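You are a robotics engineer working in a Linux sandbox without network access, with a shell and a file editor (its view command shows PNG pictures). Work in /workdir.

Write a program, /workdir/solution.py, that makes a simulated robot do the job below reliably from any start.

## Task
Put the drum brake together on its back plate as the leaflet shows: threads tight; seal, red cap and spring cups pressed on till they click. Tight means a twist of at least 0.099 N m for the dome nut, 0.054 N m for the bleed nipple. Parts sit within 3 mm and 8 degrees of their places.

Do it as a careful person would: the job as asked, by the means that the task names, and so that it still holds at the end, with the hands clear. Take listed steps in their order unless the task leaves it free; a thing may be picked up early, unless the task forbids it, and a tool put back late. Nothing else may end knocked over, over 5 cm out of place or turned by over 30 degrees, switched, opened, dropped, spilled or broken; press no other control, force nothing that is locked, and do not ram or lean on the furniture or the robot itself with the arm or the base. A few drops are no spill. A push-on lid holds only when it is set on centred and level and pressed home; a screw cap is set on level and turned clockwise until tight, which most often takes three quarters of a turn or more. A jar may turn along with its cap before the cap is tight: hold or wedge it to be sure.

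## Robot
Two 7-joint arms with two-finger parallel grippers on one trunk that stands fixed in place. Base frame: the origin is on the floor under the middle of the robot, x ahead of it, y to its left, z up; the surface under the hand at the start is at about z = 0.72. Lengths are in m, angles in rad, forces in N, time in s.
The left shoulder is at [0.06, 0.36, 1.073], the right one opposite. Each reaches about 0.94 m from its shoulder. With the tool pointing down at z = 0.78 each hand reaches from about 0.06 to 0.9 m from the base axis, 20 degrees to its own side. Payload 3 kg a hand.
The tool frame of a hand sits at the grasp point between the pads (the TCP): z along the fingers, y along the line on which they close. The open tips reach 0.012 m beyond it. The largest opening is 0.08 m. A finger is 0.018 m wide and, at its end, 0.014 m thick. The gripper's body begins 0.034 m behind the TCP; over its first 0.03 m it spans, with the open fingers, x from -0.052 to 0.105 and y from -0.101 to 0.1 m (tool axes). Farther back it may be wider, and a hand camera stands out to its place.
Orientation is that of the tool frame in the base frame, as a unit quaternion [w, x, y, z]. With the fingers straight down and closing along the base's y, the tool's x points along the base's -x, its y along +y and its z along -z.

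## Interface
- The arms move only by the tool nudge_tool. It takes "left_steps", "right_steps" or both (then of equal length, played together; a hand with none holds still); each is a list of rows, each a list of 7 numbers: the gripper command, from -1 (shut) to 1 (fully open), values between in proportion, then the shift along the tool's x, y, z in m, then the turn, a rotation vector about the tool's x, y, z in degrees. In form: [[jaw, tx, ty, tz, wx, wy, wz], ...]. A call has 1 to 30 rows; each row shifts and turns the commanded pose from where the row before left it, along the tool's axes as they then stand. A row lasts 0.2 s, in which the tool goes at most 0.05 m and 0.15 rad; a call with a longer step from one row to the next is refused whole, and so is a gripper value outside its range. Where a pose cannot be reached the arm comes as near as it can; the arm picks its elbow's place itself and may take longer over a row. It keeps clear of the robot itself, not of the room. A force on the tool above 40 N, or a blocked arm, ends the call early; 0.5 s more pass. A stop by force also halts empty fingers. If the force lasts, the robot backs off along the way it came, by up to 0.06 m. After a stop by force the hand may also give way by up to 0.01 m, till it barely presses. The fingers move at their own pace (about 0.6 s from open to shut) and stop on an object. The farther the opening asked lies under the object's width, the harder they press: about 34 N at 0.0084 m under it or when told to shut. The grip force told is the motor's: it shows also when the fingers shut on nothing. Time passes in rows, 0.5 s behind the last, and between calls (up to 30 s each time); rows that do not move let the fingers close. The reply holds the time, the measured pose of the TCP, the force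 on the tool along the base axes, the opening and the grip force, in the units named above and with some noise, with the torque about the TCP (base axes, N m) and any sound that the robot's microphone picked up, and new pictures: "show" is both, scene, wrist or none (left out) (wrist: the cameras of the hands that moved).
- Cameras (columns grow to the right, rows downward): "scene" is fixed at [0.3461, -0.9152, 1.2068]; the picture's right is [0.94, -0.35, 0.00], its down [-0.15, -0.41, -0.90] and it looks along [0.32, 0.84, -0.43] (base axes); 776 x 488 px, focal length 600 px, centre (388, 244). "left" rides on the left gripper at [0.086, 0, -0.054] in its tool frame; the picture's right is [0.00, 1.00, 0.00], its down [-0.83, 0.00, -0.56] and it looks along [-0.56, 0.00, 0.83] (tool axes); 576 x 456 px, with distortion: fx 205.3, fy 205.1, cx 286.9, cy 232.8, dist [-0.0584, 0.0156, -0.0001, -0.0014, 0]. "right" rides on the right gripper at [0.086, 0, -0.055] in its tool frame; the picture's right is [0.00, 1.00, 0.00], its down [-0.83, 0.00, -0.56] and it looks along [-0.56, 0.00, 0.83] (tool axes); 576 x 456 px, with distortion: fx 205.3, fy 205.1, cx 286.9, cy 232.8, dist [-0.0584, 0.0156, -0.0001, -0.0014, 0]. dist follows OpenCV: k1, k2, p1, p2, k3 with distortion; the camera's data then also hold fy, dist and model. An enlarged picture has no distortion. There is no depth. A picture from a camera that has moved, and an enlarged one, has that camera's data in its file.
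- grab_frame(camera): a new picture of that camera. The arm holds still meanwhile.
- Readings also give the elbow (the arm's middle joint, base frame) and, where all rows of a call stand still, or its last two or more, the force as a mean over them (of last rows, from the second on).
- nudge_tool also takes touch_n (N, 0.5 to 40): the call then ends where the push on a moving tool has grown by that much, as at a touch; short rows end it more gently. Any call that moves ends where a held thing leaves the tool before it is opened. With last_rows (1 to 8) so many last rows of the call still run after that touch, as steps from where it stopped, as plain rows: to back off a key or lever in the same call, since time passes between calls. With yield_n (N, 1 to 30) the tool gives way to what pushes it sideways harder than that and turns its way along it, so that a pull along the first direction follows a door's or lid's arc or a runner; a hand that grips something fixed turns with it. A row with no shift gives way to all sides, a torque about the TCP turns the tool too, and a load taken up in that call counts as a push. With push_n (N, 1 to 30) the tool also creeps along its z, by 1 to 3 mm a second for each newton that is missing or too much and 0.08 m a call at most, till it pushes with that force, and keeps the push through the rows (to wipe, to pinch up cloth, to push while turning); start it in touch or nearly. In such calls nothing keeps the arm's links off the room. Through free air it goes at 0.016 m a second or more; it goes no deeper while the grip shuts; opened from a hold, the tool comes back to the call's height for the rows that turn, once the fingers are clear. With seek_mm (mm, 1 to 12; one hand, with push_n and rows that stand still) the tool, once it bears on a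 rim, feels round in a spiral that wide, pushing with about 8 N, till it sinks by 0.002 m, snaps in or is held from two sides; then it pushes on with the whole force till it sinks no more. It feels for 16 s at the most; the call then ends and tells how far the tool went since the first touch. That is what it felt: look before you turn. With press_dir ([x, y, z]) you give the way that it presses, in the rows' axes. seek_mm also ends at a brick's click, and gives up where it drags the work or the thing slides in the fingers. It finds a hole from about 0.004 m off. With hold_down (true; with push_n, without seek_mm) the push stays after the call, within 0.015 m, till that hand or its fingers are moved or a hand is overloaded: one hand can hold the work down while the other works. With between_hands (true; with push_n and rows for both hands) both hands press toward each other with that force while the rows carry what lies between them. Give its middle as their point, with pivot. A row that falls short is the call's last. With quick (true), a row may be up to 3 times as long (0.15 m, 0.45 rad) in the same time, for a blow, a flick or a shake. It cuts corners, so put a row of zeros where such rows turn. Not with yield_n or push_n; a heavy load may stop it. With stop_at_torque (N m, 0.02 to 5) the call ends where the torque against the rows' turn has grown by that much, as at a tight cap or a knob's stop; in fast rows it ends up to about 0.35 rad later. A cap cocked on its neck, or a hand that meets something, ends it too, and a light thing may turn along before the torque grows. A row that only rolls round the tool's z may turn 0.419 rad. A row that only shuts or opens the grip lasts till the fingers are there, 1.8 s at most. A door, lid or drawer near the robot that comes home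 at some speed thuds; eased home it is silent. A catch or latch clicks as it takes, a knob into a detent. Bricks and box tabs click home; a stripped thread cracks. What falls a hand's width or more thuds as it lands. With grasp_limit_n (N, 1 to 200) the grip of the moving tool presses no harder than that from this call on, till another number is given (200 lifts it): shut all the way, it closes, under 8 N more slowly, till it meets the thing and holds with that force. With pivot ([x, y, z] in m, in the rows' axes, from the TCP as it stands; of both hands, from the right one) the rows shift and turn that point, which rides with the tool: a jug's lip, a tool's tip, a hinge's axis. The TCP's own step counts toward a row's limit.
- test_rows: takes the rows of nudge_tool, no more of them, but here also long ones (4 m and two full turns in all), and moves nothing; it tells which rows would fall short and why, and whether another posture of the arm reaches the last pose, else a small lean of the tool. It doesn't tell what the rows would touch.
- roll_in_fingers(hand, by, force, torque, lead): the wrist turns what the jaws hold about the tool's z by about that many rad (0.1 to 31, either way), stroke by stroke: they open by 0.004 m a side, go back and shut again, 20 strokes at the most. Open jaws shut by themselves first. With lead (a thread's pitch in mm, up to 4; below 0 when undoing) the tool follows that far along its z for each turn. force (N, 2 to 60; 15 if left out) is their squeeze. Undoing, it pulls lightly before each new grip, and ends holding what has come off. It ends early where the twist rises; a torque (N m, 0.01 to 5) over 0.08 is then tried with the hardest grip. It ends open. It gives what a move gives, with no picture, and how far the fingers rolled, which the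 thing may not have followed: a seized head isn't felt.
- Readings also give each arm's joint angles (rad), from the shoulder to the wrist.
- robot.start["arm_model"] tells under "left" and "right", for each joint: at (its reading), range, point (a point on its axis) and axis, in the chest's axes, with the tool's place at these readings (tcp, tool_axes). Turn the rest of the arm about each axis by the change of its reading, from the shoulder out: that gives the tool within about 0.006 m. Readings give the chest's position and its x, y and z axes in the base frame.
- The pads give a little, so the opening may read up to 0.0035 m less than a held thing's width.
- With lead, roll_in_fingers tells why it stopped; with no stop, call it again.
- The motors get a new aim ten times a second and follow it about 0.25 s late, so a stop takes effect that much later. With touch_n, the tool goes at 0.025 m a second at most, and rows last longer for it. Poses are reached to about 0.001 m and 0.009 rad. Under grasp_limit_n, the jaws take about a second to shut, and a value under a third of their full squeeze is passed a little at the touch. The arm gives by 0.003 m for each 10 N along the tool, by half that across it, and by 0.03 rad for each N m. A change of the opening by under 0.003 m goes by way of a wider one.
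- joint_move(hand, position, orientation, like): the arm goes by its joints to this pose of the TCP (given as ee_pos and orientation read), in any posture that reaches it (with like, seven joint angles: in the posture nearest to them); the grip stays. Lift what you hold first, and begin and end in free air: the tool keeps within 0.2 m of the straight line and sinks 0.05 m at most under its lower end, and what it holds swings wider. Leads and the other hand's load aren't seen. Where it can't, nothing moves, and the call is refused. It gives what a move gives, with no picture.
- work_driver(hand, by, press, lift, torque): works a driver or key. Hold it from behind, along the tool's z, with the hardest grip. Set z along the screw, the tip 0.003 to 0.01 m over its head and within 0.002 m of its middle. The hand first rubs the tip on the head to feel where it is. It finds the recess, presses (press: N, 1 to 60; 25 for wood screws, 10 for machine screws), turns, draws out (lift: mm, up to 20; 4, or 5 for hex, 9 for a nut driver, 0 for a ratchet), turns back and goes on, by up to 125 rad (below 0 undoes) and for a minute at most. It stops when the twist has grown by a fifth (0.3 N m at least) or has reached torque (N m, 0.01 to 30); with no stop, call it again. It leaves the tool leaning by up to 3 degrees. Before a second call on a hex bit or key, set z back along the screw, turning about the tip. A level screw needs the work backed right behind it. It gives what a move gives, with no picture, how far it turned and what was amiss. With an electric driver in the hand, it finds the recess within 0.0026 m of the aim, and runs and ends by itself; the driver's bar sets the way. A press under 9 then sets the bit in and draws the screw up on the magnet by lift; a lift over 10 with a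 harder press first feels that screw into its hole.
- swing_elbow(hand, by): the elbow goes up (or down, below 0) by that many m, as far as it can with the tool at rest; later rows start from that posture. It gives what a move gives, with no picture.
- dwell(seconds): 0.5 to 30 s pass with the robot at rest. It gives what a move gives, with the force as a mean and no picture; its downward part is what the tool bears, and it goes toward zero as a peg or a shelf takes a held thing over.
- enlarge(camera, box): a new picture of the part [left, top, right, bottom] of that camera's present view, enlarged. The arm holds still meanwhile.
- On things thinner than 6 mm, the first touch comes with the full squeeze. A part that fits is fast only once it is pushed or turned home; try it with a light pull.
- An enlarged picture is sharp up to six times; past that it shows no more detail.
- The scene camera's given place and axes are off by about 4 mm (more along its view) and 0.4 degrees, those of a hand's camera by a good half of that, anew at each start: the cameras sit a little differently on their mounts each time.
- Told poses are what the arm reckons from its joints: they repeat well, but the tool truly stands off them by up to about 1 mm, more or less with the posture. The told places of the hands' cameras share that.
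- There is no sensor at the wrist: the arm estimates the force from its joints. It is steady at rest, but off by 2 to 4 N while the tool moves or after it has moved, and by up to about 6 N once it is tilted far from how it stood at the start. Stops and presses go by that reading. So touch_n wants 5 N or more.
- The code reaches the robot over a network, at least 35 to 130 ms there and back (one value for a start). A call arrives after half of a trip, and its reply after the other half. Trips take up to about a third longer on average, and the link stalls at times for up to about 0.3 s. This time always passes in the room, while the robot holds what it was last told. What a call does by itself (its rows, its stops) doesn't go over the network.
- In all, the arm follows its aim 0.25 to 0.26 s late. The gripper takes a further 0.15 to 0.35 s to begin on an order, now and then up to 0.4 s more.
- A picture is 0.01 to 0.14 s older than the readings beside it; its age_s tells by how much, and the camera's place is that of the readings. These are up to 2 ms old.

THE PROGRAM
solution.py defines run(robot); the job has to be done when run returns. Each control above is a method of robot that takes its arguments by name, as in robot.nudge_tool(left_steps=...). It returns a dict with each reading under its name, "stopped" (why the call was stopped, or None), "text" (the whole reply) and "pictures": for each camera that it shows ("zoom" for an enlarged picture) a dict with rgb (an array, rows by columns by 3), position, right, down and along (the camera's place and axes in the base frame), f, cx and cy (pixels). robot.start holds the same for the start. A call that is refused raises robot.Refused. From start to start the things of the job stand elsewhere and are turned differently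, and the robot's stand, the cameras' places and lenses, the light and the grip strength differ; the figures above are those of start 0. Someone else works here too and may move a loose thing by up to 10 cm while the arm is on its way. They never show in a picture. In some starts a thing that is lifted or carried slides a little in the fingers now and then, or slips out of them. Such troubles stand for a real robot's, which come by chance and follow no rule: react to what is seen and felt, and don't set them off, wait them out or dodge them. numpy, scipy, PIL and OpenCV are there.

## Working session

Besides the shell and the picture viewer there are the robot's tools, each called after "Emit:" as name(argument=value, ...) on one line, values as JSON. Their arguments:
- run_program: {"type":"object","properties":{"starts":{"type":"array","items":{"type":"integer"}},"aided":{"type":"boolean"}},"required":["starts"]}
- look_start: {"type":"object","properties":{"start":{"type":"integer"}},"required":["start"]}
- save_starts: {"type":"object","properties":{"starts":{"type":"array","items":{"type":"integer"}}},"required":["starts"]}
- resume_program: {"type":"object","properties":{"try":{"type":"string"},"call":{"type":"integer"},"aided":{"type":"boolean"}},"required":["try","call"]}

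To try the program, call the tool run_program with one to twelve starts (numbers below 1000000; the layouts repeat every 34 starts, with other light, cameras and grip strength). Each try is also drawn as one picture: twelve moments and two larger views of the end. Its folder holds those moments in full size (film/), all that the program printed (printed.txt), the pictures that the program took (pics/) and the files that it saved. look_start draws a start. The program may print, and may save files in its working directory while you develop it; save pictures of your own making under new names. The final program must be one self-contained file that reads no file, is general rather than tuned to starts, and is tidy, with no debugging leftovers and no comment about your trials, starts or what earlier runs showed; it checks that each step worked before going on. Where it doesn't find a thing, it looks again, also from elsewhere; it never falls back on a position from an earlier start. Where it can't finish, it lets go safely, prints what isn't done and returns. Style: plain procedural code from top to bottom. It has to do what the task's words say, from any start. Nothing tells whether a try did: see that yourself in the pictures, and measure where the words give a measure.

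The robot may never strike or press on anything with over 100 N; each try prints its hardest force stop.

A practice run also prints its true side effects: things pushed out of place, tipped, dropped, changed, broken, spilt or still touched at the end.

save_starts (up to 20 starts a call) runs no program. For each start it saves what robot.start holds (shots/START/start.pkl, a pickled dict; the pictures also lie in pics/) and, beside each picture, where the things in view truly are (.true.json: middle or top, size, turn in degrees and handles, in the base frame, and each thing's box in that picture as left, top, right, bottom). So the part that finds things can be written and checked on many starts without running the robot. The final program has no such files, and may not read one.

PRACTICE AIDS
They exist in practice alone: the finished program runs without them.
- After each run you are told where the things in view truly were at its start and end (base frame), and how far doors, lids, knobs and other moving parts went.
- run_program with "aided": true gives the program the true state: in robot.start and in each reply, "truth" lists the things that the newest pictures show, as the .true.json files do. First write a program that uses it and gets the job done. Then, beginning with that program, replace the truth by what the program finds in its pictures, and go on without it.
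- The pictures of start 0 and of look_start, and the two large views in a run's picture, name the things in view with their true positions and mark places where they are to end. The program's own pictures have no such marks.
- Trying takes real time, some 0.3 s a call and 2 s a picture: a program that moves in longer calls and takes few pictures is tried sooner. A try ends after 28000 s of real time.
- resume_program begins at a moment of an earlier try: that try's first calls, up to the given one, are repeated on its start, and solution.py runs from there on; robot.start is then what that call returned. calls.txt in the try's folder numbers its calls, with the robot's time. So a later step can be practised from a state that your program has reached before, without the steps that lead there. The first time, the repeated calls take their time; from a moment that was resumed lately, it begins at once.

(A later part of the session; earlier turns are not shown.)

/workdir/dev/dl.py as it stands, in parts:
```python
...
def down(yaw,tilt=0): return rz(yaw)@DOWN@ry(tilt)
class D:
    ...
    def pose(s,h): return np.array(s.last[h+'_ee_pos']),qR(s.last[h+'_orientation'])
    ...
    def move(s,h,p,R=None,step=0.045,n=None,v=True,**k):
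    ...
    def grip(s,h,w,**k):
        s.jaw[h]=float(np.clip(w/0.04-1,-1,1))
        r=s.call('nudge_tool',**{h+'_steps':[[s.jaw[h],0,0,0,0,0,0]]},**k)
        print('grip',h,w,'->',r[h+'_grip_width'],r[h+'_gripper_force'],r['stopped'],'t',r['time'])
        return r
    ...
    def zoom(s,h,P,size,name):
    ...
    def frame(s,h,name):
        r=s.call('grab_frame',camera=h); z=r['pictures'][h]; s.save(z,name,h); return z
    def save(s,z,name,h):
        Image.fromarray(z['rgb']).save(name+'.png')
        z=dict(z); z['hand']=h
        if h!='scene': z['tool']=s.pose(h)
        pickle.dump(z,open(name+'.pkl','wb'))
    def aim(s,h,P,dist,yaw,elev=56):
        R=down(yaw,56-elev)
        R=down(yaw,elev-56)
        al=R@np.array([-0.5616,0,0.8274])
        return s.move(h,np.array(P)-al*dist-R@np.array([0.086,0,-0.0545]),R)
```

```bash
cd /workdir; head -40 runs/003_start0/printed.txt; cat > dev/mont.py <<'EOF'
import sys,numpy as np
from PIL import Image
def mont(files,out,cols=3,scale=1):
    ims=[Image.open(f).convert('RGB') for f in files]
    w=max(i.width for i in ims);h=max(i.height for i in ims)
    M=Image.new('RGB',(w*cols,h*((len(ims)+cols-1)//cols)))
    for k,i in enumerate(ims): M.paste(i,(w*(k%cols),h*(k//cols)))
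    if scale!=1: M=M.resize((int(M.width*scale),int(M.height*scale)),Image.LANCZOS)
    M.save(out)
if __name__=='__main__': mont(sys.argv[4:],sys.argv[1],int(sys.argv[2]),float(sys.argv[3]))
EOF
cd runs/003_start0; python3 ../../dev/mont.py ../../dev/m.png 3 1 plate[0-4].png f0.png
```

```text
/workdir/runs/003_start0
move left [0.5  0.35 1.  ] err mm [0.3 0.7 0.2] deg [-0.23 -0.23  0.  ] F [-1.8, -1.8, -0.6] None t 2.4 wall 2.1
time: 2.4
left_ee_pos: [0.5003, 0.3507, 1.0002]
left_orientation: [0.002, 0.0, 1.0, -0.002]
left_force: [-1.8, -1.8, -0.6]
left_moment: [0.19, -0.48, 0.05]
left_grip_width: 0.0799
left_gripper_force: 0.1
left_joint angles: [0.154, -0.229, -0.134, 2.522, -0.035, 0.843, 0.047]
left_elbow: [0.07, 0.3701, 1.3989]
right_ee_pos: [0.4029, -0.3531, 1.0722]
right_orientation: [-0.001, 0.0, 1.0, 0.001]
right_force: [-0.2, 0.6, 0.4]
right_moment: [-0.11, -0.09, -0.08]
right_grip_width: 0.0799
right_gripper_force: 0.1
right_joint angles: [0.002, -0.653, 0.017, 2.677, 0.012, 1.117, 0.01]
right_elbow: [-0.066, -0.359, 1.374]
left joints allow a turn about the tool's z of: [3.84, -2.094]
chest position: [0.0001, -0.0, 1.073]
chest axes: [[1.0, 0.0001, -0.0001], [-0.0001, 1.0, 0.0001], [0.0001, -0.0001, 1.0]]
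move right [ 0.6266 -0.092   0.9024] err mm [-0.4   0.7  -0.35] deg [-0.11  0.34  0.  ] F [-2.8, -2.0, 1.2] None t 4.8 wall 2.3
(array([ 0.54052854, -0.09119049,  0.9570149 ]), array([[-5.99994000e-06,  8.30754673e-01,  5.56625541e-01],
       [ 9.99998000e-01,  1.11822442e-03, -1.65815302e-03],
       [-1.99998000e-03,  5.56624418e-01, -8.30753018e-01]]))
{'position': array([ 0.5412, -0.0907,  0.9563]), 'right': array([-7.0e-04,  1.0e+00, -1.3e-03]), 'down': array([0.8295, 0.0014, 0.5585]), 'along': array([ 5.585e-01, -6.000e-04, -8.295e-01]), 'f': 537.8, 'cx': 289.6, 'cy': 225.2, 'age_s': 0.034} (454, 576, 3) 1.3386178016662598
move right [ 0.7211 -0.092   0.9067] err mm [-14.09  -0.3    0.38] deg [ 0.07 -5.29  0.22] F [0.5, -0.9, 1.2] None t 6.8 wall 1.8
(array([ 0.65775615, -0.09257914,  0.99621349]), array([[-3.87418301e-03,  9.95456182e-01,  9.50647218e-02],
       [ 9.99992004e-01,  3.76234506e-03,  1.35534514e-03],
       [ 9.91534970e-04,  9.50692125e-02, -9.95462798e-01]]))
{'position': array([ 0.658 , -0.0928,  0.9956]), 'right': array([-5.e-03,  1.e+00,  5.e-04]), 'down': array([0.9953, 0.0049, 0.0963]), 'along': array([ 0.0963,  0.001 , -0.9953]), 'f': 530.9, 'cx': 286.9, 'cy': 227.9, 'age_s': 0.015} (454, 576, 3) 1.6422910690307617
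move right [ 0.6538 -0.1391  0.9024] err mm [-0.1  -0.19  0.05] deg [-0.2  -0.11 -0.1 ] F [0.0, 0.1, 0.1] None t 9.5 wall 2.3
(array([ 0.61046382, -0.21351537,  0.9570714 ]), array([[-0.86516691,  0.41380246,  0.2832844 ],
       [ 0.50147203,  0.71778651,  0.48300864],
       [-0.0034676 ,  0.55994229, -0.82851549]]))
{'position': array([ 0.6107, -0.2131,  0.9565]), 'right': array([-0.8646,  0.5026, -0.0031]), 'down': array([0.415 , 0.7173, 0.5598]), 'along': array([ 0.2835,  0.4827, -0.8286]), 'f': 537.3, 'cx': 286.8, 'cy': 227.9, 'age_s': 0.03} (454, 576, 3) 1.218724250793457
move right [ 0.6538 -0.0449  0.9024] err mm [ 0.6  -0.31 -0.65] deg [ 0.06  0.1  -0.41] F [-1.3, -1.1, 0.3] None t 13.4 wall 3.3
(array([0.61203345, 0.02953191, 0.95634857]), array([[ 0.86961359,  0.40948305,  0.27584826],
       [ 0.4937319 , -0.72008353, -0.48754222],
```

View /workdir/dev/m.png

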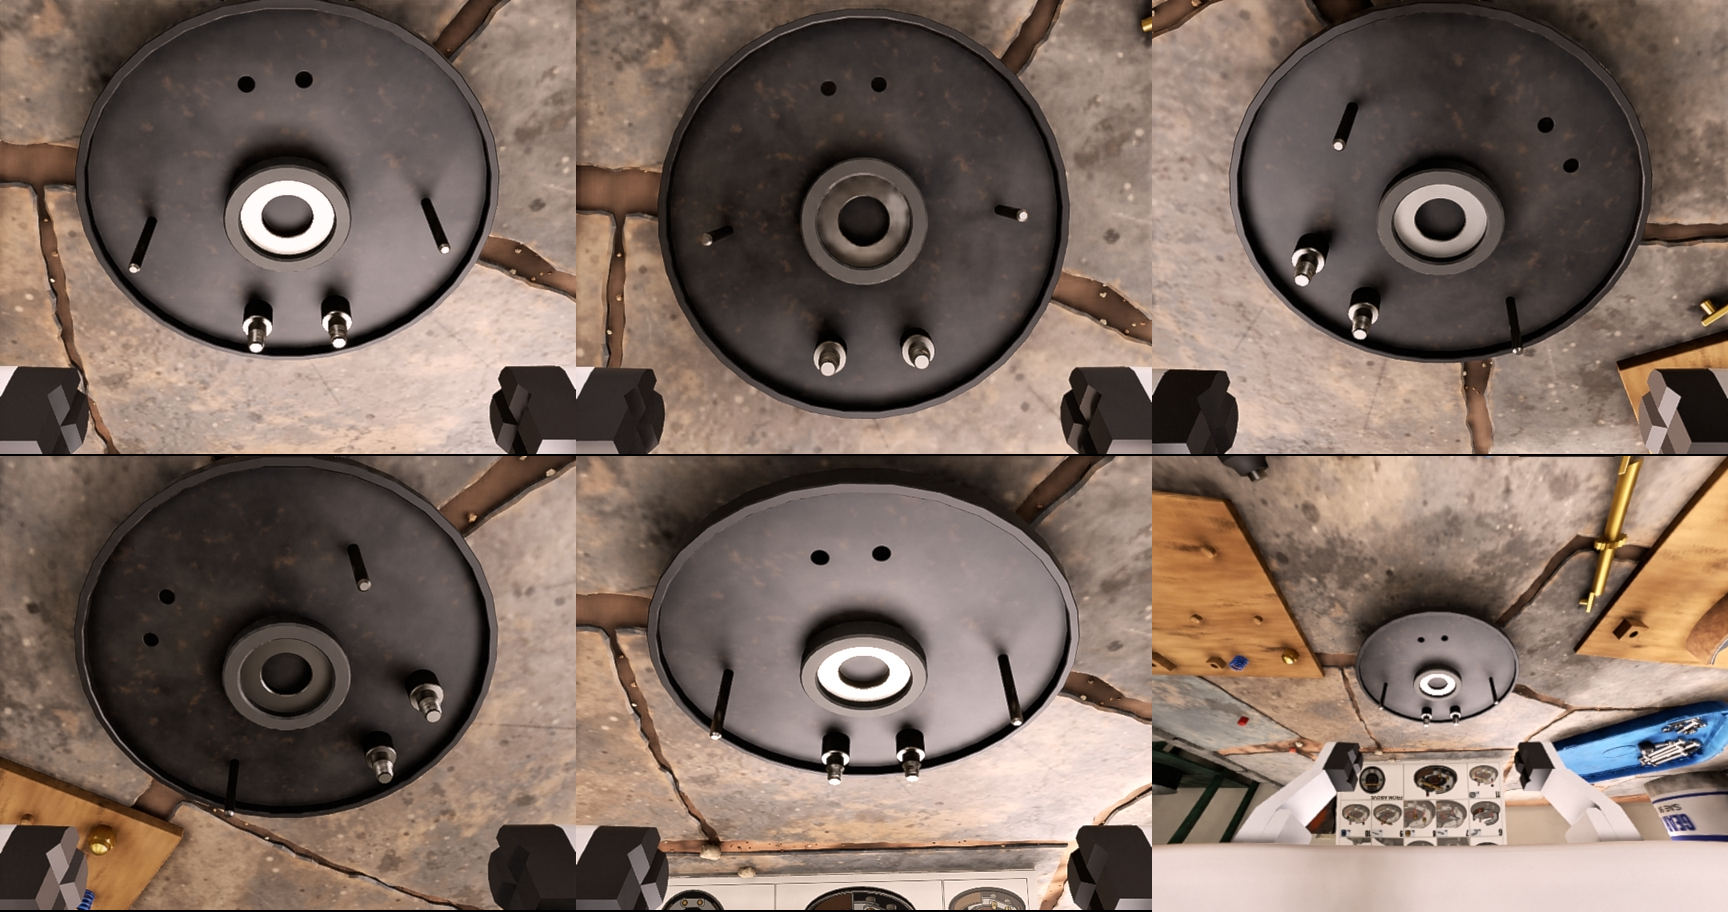

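```bash
cd /workdir; cat > solution.py <<'EOF'
import sys; sys.path.insert(0,'/workdir/dev')
from dl import *
def run(robot):
    d=D(robot)
    T={}
    for t in robot.start['truth']: T.setdefault(t['name'],[]).append(np.array(t['centre']))
    d.move('left',[0.5,0.35,1.0],down(0))
    def views(h,name,P,size,vs,dist=0.17):
        for i,(yaw,el) in enumerate(vs):
            R=down(yaw,el-56); al=R@np.array([-0.5616,0,0.8274])
            dd=dist
            while (P-al*dd-R@np.array([0.086,0,-0.0545]))[2]<0.80: dd+=0.005
            d.aim(h,P,dd,yaw,el)
            d.zoom(h,P,size,f'{name}{i}')
    V=[(0,80),(0,35),(70,35)]
    views('right','seal',T['hub seal'][0],0.07,V)
    views('right','spring',T['steady spring'][1],0.05,V)
    views('right','nut',T['dome nut'][0],0.05,V)
    views('right','cyl',T['wheel cylinder'][0],0.1,[(0,80),(15,30),(95,30)])
    views('right','nip',T['bleed nipple'][0],0.05,[(0,80),(0,45),(70,35)])
    views('right','cup',T['spring cup'][0],0.05,V)
    views('right','link',T['anchor link'][0],0.1,V)
    views('right','cap',T['dust cap'][0],0.05,[(0,60),(0,35),(70,35)])
    d.move('right',[0.45,-0.35,1.0],down(0))
    views('left','strut',T['adjuster strut'][0],0.16,[(0,80),(-70,35),(90,40),(20,35)])
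    views('left','shoeA',T['brake shoe'][0],0.2,[(0,80),(-70,40),(70,40)],0.2)
    views('left','shoeB',T['brake shoe'][1],0.2,[(0,80),(-70,40),(70,40)],0.2)
    print('done')
EOF
```

```text
(no output)
```

Emit:
run_program(starts=[0], aided=true)

```text
start 0: the program ran to its end; ended at 97 s after 70 calls; force stops 0; side effects: none; picture: runs/004_start0/film.png
truly, at the start (base frame, m): brake back plate middle [0.681, -0.092, 0.75], turned 95.0 degrees; brake shoe middle [0.576, 0.311, 0.744], turned 84.0 degrees; steady spring middle [0.655, -0.332, 0.736], turned -26.0 degrees; brake shoe middle [0.566, 0.219, 0.744], turned -96.0 degrees; steady spring middle [0.483, -0.062, 0.727], turned -6.0 degrees; adjuster strut middle [0.531, 0.04, 0.729], turned 19.0 degrees; anchor link middle [0.594, -0.449, 0.741], turned -92.0 degrees; wheel cylinder middle [0.467, -0.205, 0.742], turned -165.0 degrees; dome nut middle [0.483, -0.148, 0.728], turned 121.0 degrees; spring cup middle [0.536, -0.395, 0.739], turned -92.0 degrees; dome nut middle [0.645, -0.263, 0.737], turned 8.0 degrees; spring cup middle [0.534, -0.457, 0.739], turned -92.0 degrees; bleed nipple middle [0.448, -0.385, 0.731], turned -38.0 degrees; dust cap middle [0.809, -0.448, 0.727], turned -2.0 degrees; hub seal middle [0.444, -0.011, 0.726], turned 166.0 degrees; spring board middle [0.597, -0.366, 0.729], turned -92.0 degrees
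truly, at the end (base frame, m): brake back plate middle [0.681, -0.092, 0.75], turned 95.0 degrees; brake shoe middle [0.576, 0.311, 0.744], turned 84.0 degrees; steady spring middle [0.655, -0.332, 0.736], turned -26.0 degrees; brake shoe middle [0.566, 0.219, 0.744], turned -96.0 degrees; steady spring middle [0.483, -0.062, 0.727], turned -6.0 degrees; adjuster strut middle [0.531, 0.04, 0.729], turned 19.0 degrees; anchor link middle [0.594, -0.449, 0.741], turned -92.0 degrees; wheel cylinder middle [0.467, -0.205, 0.742], turned -165.0 degrees; dome nut middle [0.483, -0.148, 0.728], turned 121.0 degrees; spring cup middle [0.536, -0.395, 0.739], turned -92.0 degrees; dome nut middle [0.645, -0.263, 0.737], turned 8.0 degrees; spring cup middle [0.534, -0.457, 0.739], turned -92.0 degrees; bleed nipple middle [0.448, -0.385, 0.731], turned -38.0 degrees; dust cap middle [0.758, -0.403, 0.726], turned 9.0 degrees; hub seal middle [0.444, -0.011, 0.726], turned 166.0 degrees; shoe board middle [0.566, 0.223, 0.731], turned -96.0 degrees
   0.8216] err mm [-91.89 -18.8  -10.56] deg [ 19.35 -28.12  46.75] F [-1.8, 0.1, 1.6] None t 38.0 wall 1.6
move right [ 0.4963 -0.395   0.816 ] err mm [0.22 0.4  0.06] deg [-0.25  0.02  0.07] F [-0.4, 0.4, 1.3] None t 40.4 wall 2.1
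move right [ 0.5224 -0.4323  0.816 ] err mm [-0.42 -0.18  0.26] deg [ 0.07 -0.08  0.28] F [-1.3, 0.5, 1.8] None t 44.1 wall 3.0
move right [ 0.6204 -0.449   0.8236] err mm [-0.49 -0.1  -0.16] deg [-0.07  0.13 -0.34] F [0.1, -2.7, -0.3] None t 47.2 wall 2.5
move right [ 0.5543 -0.449   0.818 ] err mm [ 0.62  0.3  -0.54] deg [-0.06 -0.2   0.34] F [-1.2, 2.2, 0.8] None t 49.5 wall 1.9
move right [ 0.5804 -0.4863  0.818 ] err mm [-0.12 -0.58  0.06] deg [0.06 0.21 0.07] F [-1.0, -0.3, 1.2] None t 52.2 wall 2.4
move right [ 0.8056 -0.448   0.8136] err mm [ 0.84 -0.5   0.39] deg [-0.13  0.01 -0.34] F [-1.1, -0.4, 0.8] None t 55.0 wall 2.5
move right [ 0.7693 -0.448   0.804 ] err mm [-0.68  0.   -0.64] deg [ 0.2  -0.2   0.15] F [0.8, 0.1, 1.8] None t 56.8 wall 1.9
move right [ 0.7954 -0.4853  0.804 ] err mm [-0.12 -0.08  0.26] deg [ 0.23 -0.11  0.28] F [-0.9, -1.5, 0.3] None t 59.5 wall 2.4
move right [ 0.45 -0.35  1.  ] err mm [2.4 3.1 1. ] deg [-0.46  0.   -0.34] F [-1.7, -0.3, -0.5] None t 63.1 wall 3.0
move left [0.5574 0.04   0.8116] err mm [-1.09 -0.7  -0.06] deg [-0.14  0.24 -0.09] F [0.2, -1.6, -0.7] None t 65.7 wall 2.8
move left [0.5174 0.0773 0.806 ] err mm [ 0.68 -0.32  0.06] deg [ 0.1  -0.16  0.07] F [-0.1, -0.3, -1.4] None t 68.8 wall 2.5
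move left [0.531  0.0071 0.8092] err mm [-0.3   0.55  0.49] deg [ 0.01 -0.43  0.18] F [-0.2, -1.1, -0.6] None t 73.7 wall 4.1
move left [0.4937 0.0264 0.806 ] err mm [ 0.62 -0.12  0.46] deg [-0.2   0.26 -0.23] F [-0.6, 0.6, -2.0] None t 76.4 wall 2.3
move left [0.5971 0.311  0.8561] err mm [-0.2   0.9  -0.09] deg [-0.14  0.01 -0.09] F [0.6, -1.8, -0.1] None t 78.7 wall 2.0
move left [0.5569 0.3635 0.8434] err mm [-0.18 -0.82  0.17] deg [ 0.38 -0.41  0.06] F [1.1, -0.2, -1.2] None t 81.5 wall 2.2
move left [0.5569 0.2585 0.8434] err mm [ 0.02  0.52 -0.53] deg [-0.35  0.31  0.13] F [-1.0, 1.3, -0.8] None t 86.2 wall 3.9
move left [0.5871 0.219  0.8561] err mm [-0.8   0.   -0.19] deg [ 0.45  0.24 -0.1 ] F [0.6, -1.6, 0.4] None t 89.0 wall 2.5
move left [0.5469 0.2715 0.8434] err mm [ 0.82 -0.42  0.07] deg [-0.3  -0.23 -0.16] F [-0.5, 0.2, -1.4] None t 91.9 wall 2.6
move left [0.5469 0.1665 0.8434] err mm [ 0.02  0.32 -0.23] deg [0.36 0.19 0.63] F [-0.7, 0.8, -1.3] None t 96.4 wall 3.8
done
```

```bash
cd /workdir; cd runs/004_start0; head -18 printed.txt; python3 ../../dev/mont.py ../../dev/m.png 3 1 seal?.png spring?.png nut?.png;  python3 ../../dev/mont.py ../../dev/m2.png 3 1 cyl?.png nip?.png cup?.png
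```

```text
move left [0.5  0.35 1.  ] err mm [0.3 0.7 0.2] deg [-0.23 -0.23  0.  ] F [-1.8, -1.8, -0.6] None t 2.4 wall 2.2
move right [ 0.4704 -0.011   0.8086] err mm [-0.09  0.3  -0.56] deg [-0.45  0.24  0.1 ] F [-1.0, -0.9, 0.0] None t 5.0 wall 2.4
move right [ 0.4043 -0.011   0.803 ] err mm [ 0.42 -0.7   0.66] deg [ 0.87 -0.43 -0.3 ] F [-0.4, -0.2, 1.3] None t 7.2 wall 2.0
move right [ 0.4304 -0.0483  0.803 ] err mm [-0.92  0.42  0.16] deg [-0.3   0.21  0.4 ] F [-0.3, -1.4, 1.2] None t 9.8 wall 2.3
move right [ 0.5094 -0.062   0.8096] err mm [-60.89  10.1   -6.76] deg [ 21.14 -30.02  50.73] F [-1.0, 0.1, 1.2] None t 11.3 wall 1.3
move right [ 0.4433 -0.062   0.804 ] err mm [ 1.52  4.8  -1.04] deg [ 0.11  5.19 26.72] F [-1.7, 1.3, 1.2] None t 13.1 wall 1.6
move right [ 0.4694 -0.0993  0.804 ] err mm [-0.02 -0.18  0.36] deg [ 0.16 -0.05  0.45] F [-0.7, -0.1, 0.5] None t 15.2 wall 2.1
move right [ 0.5094 -0.148   0.8106] err mm [-30.89  34.8   -5.76] deg [ 20.32 -29.56  48.3 ] F [-1.5, -0.4, 1.1] None t 16.9 wall 1.6
move right [ 0.4433 -0.148   0.805 ] err mm [ 0.22 -0.9   0.06] deg [-0.24 -0.32  0.65] F [-1.4, 1.7, 0.9] None t 19.5 wall 2.2
move right [ 0.4694 -0.1853  0.805 ] err mm [-0.32  0.52 -0.24] deg [ 0.18 -0.09 -0.23] F [-1.1, 0.1, 0.2] None t 22.2 wall 2.6
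move right [ 0.4934 -0.205   0.8246] err mm [-16.89  12.2  -14.96] deg [ 18.81 -27.28  44.89] F [0.0, 1.5, 0.8] None t 23.9 wall 1.5
move right [ 0.4223 -0.217   0.8153] err mm [-0.49  0.68 -0.29] deg [-0.35 -0.16 -0.11] F [0.6, 1.0, 0.1] None t 26.1 wall 2.0
move right [ 0.471  -0.2511  0.8153] err mm [-0.03 -0.49 -0.29] deg [0.34 0.11 0.34] F [-0.2, -1.2, 1.2] None t 29.1 wall 2.7
move right [ 0.4744 -0.385   0.8136] err mm [ -3.69 110.6   -0.16] deg [ 33.77 -31.62  72.19] F [0.1, 0.1, 2.0] None t 30.6 wall 1.3
move right [ 0.4223 -0.385   0.8138] err mm [ 0.14 -0.2   0.33] deg [-0.15 -0.25  0.33] F [-0.7, 1.1, 1.1] None t 33.5 wall 2.4
move right [ 0.4344 -0.4223  0.808 ] err mm [-0.42 -0.38 -0.44] deg [ 0.27 -0.03 -0.21] F [-1.2, 0.3, 1.4] None t 36.2 wall 2.3
move right [ 0.5624 -0.395   0.8216] err mm [-91.89 -18.8  -10.56] deg [ 19.35 -28.12  46.75] F [-1.8, 0.1, 1.6] None t 38.0 wall 1.6
move right [ 0.4963 -0.395   0.816 ] err mm [0.22 0.4  0.06] deg [-0.25  0.02  0.07] F [-0.4, 0.4, 1.3] None t 40.4 wall 2.1
```

View /workdir/dev/m.png

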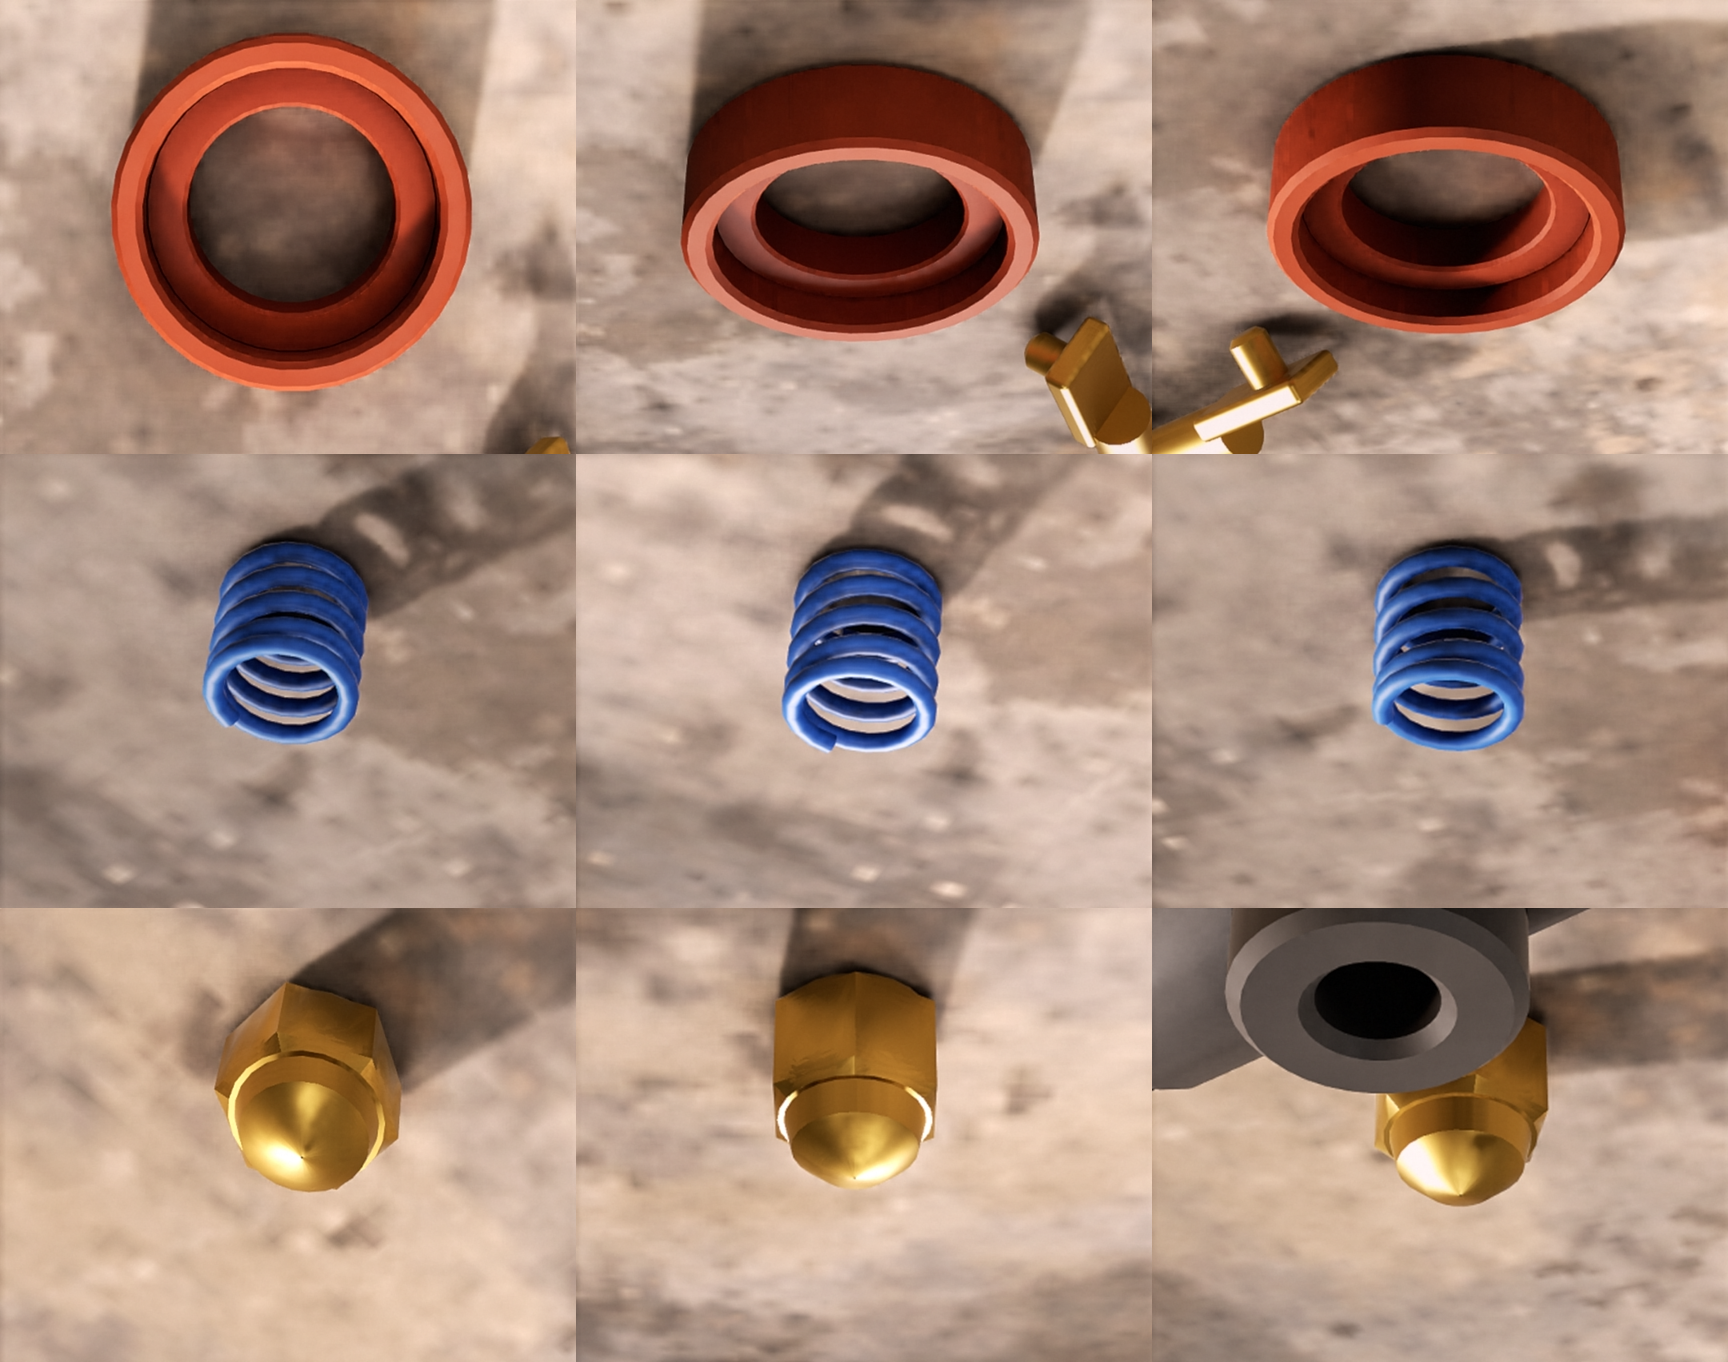

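View /workdir/dev/m2.png

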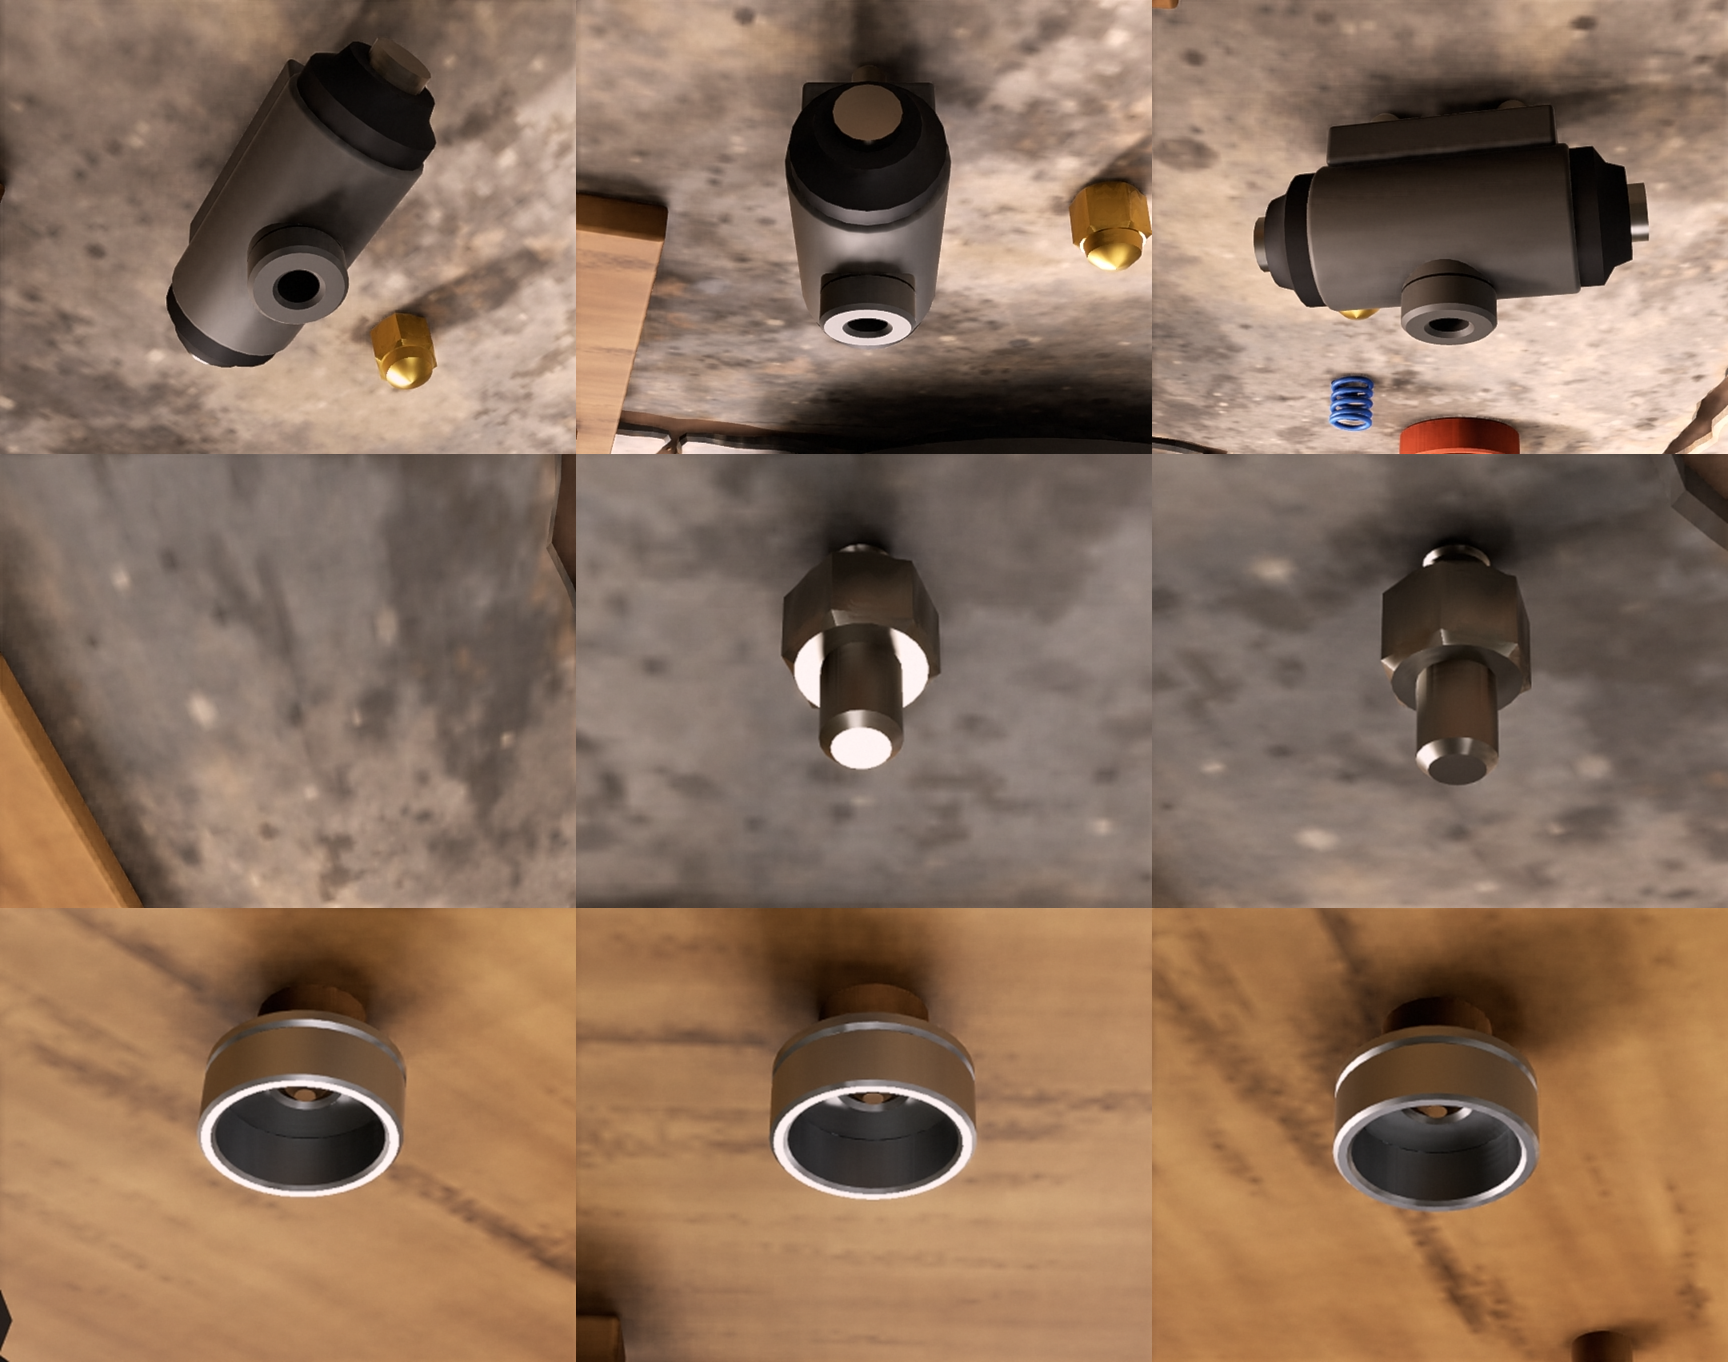

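```bash
cd /workdir; cd runs/004_start0; python3 ../../dev/mont.py ../../dev/m.png 3 1 link0.png link1.png cap0.png strut?.png cap1.png ;  python3 ../../dev/mont.py ../../dev/m2.png 3 1 shoe??.png
```

```text
(no output)
```

View /workdir/dev/m.png

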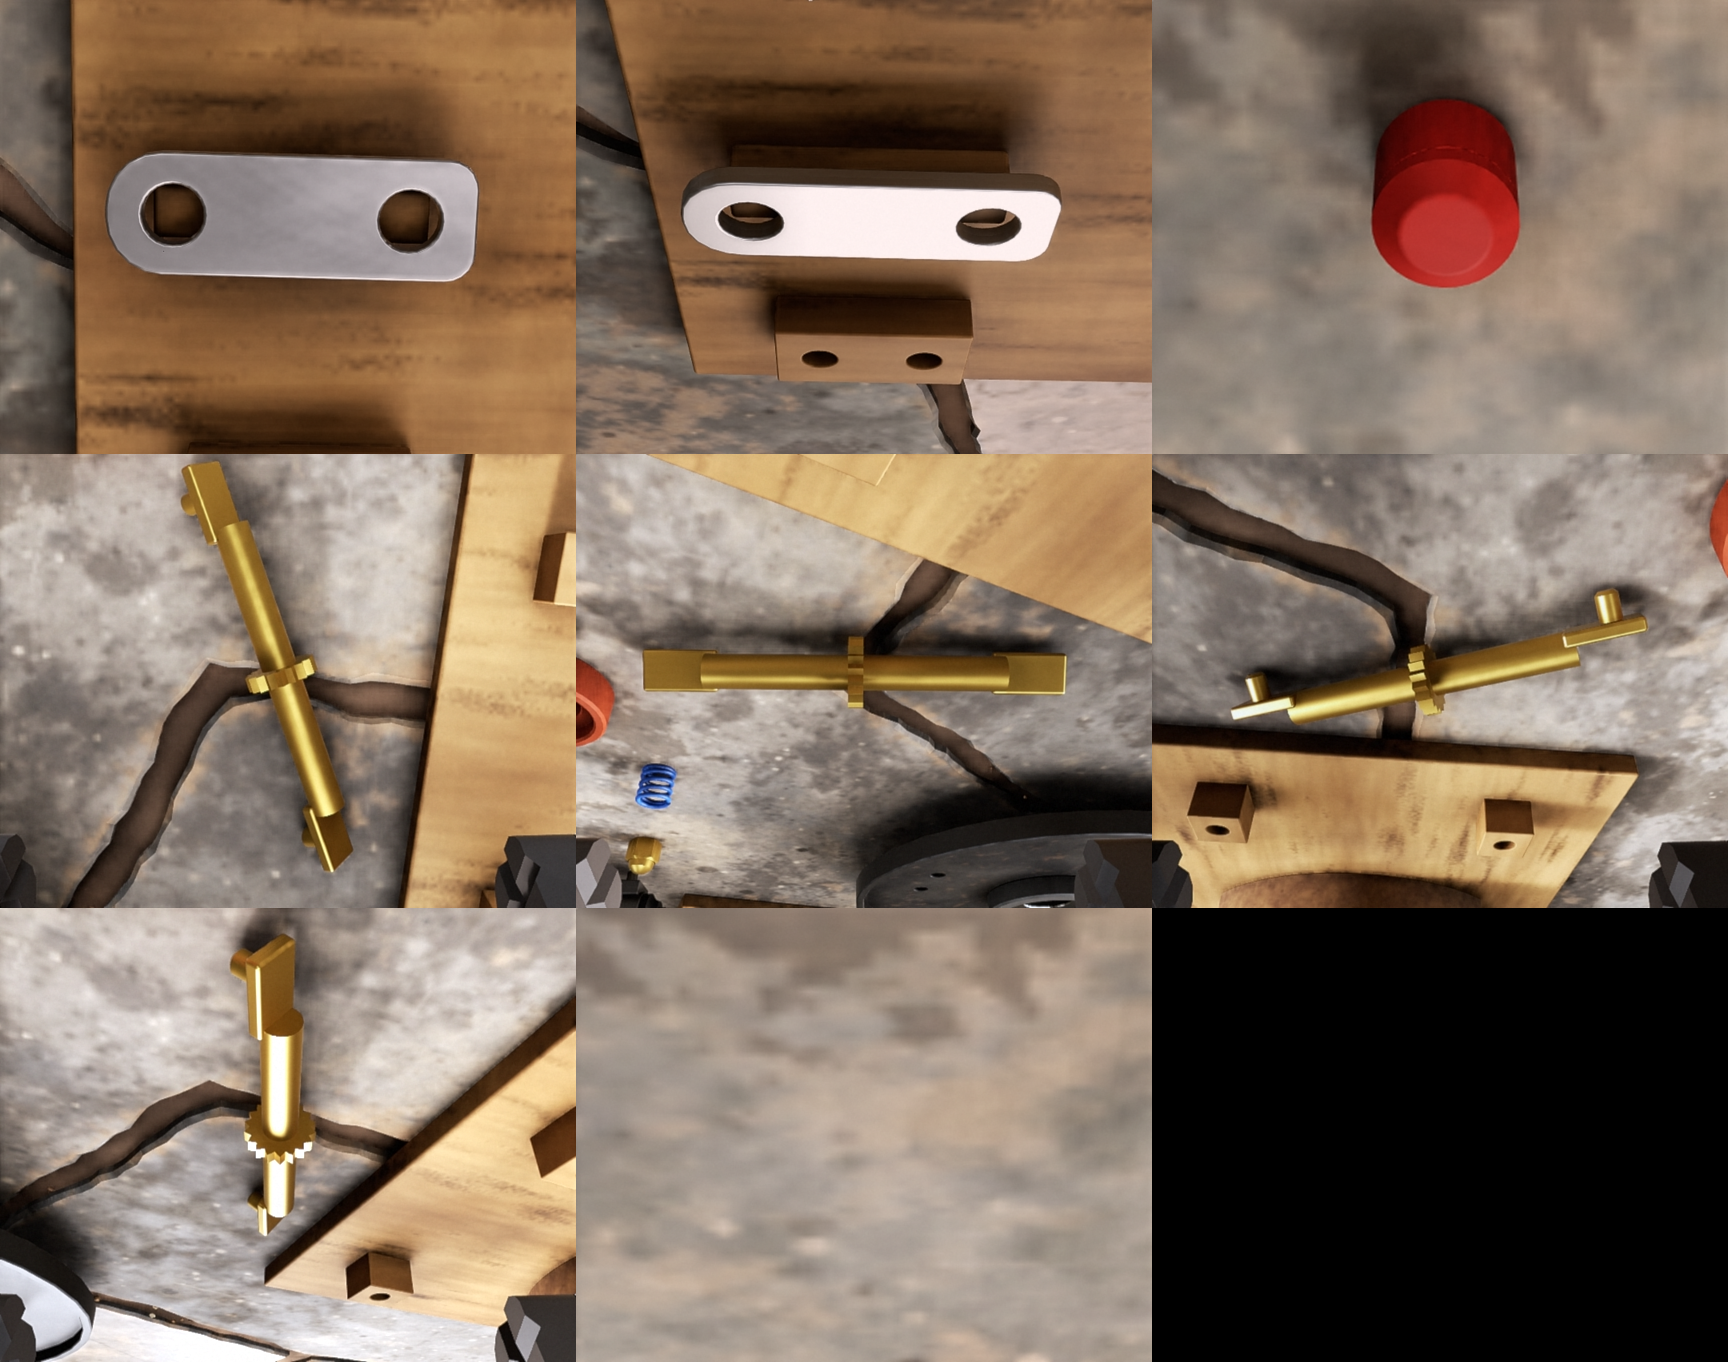

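View /workdir/dev/m2.png

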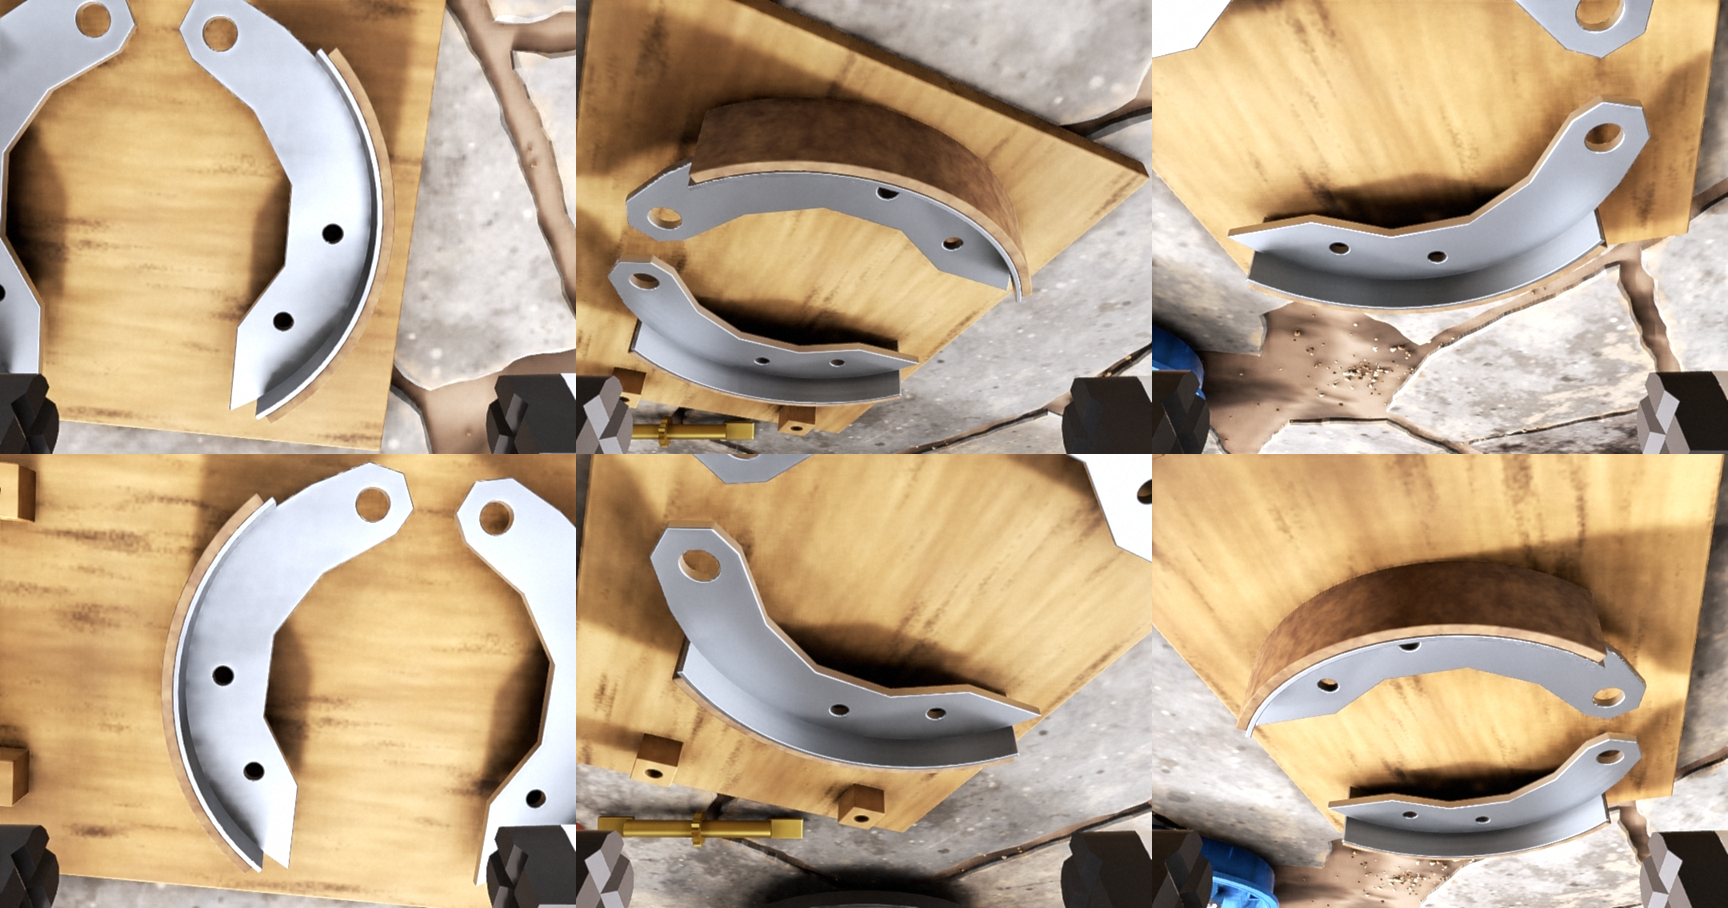

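```bash
cd /workdir; cat > solution.py <<'EOF'
import sys; sys.path.insert(0,'/workdir/dev')
from dl import *
def run(robot):
    d=D(robot)
    d.move('left',[0.5,0.35,1.0],down(0))
    d.move('right',[0.4694,-0.0993,0.85],down(70,-21))
    rows=d.rows('right',np.array([0.5094,-0.148,0.85]),down(0,24))
    r=robot.test_rows(right_steps=rows); print({k:v for k,v in r.items()})
    r=d.move('right',[0.5094,-0.148,0.85],down(0,24)); print(r['text']); print(r.keys())
    d.move('right',[0.5,-0.2,0.9],down(0))
    for i,w in enumerate([0.08,0.04,0.0]):
        d.grip('right',w)
        d.frame('right',f'fr{i}')
        p,R=d.pose('right')
        d.zoom('right',p+R@np.array([0,w/2,0]),0.05,f'fing{i}')
    d.grip('right',0.02)
    d.move('right',[0.55,-0.1,0.9],down(0))
    p,R=d.pose('right')
    d.sc=robot.start['pictures']['scene']
    d.zoom('scene',p+[0,0,0.03],0.25,'sc0')
    d.move('right',[0.55,-0.1,0.9],down(70))
    d.zoom('scene',p+[0,0,0.03],0.25,'sc1')
    d.zoom('scene',p+[0,0,0.01],0.1,'sc2')
    d.move('right',[0.55,-0.1,0.9],down(-20))
    d.zoom('scene',p+[0,0,0.03],0.3,'sc3')
    d.grip('right',0.08)
    d.move('right',[0.80,-0.1,0.87],down(0,-25))
    d.frame('right','leaf')
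    for i,b in enumerate([(240,140,336,216),(170,140,266,216)]):
        pass
EOF
```

```text
(no output)
```

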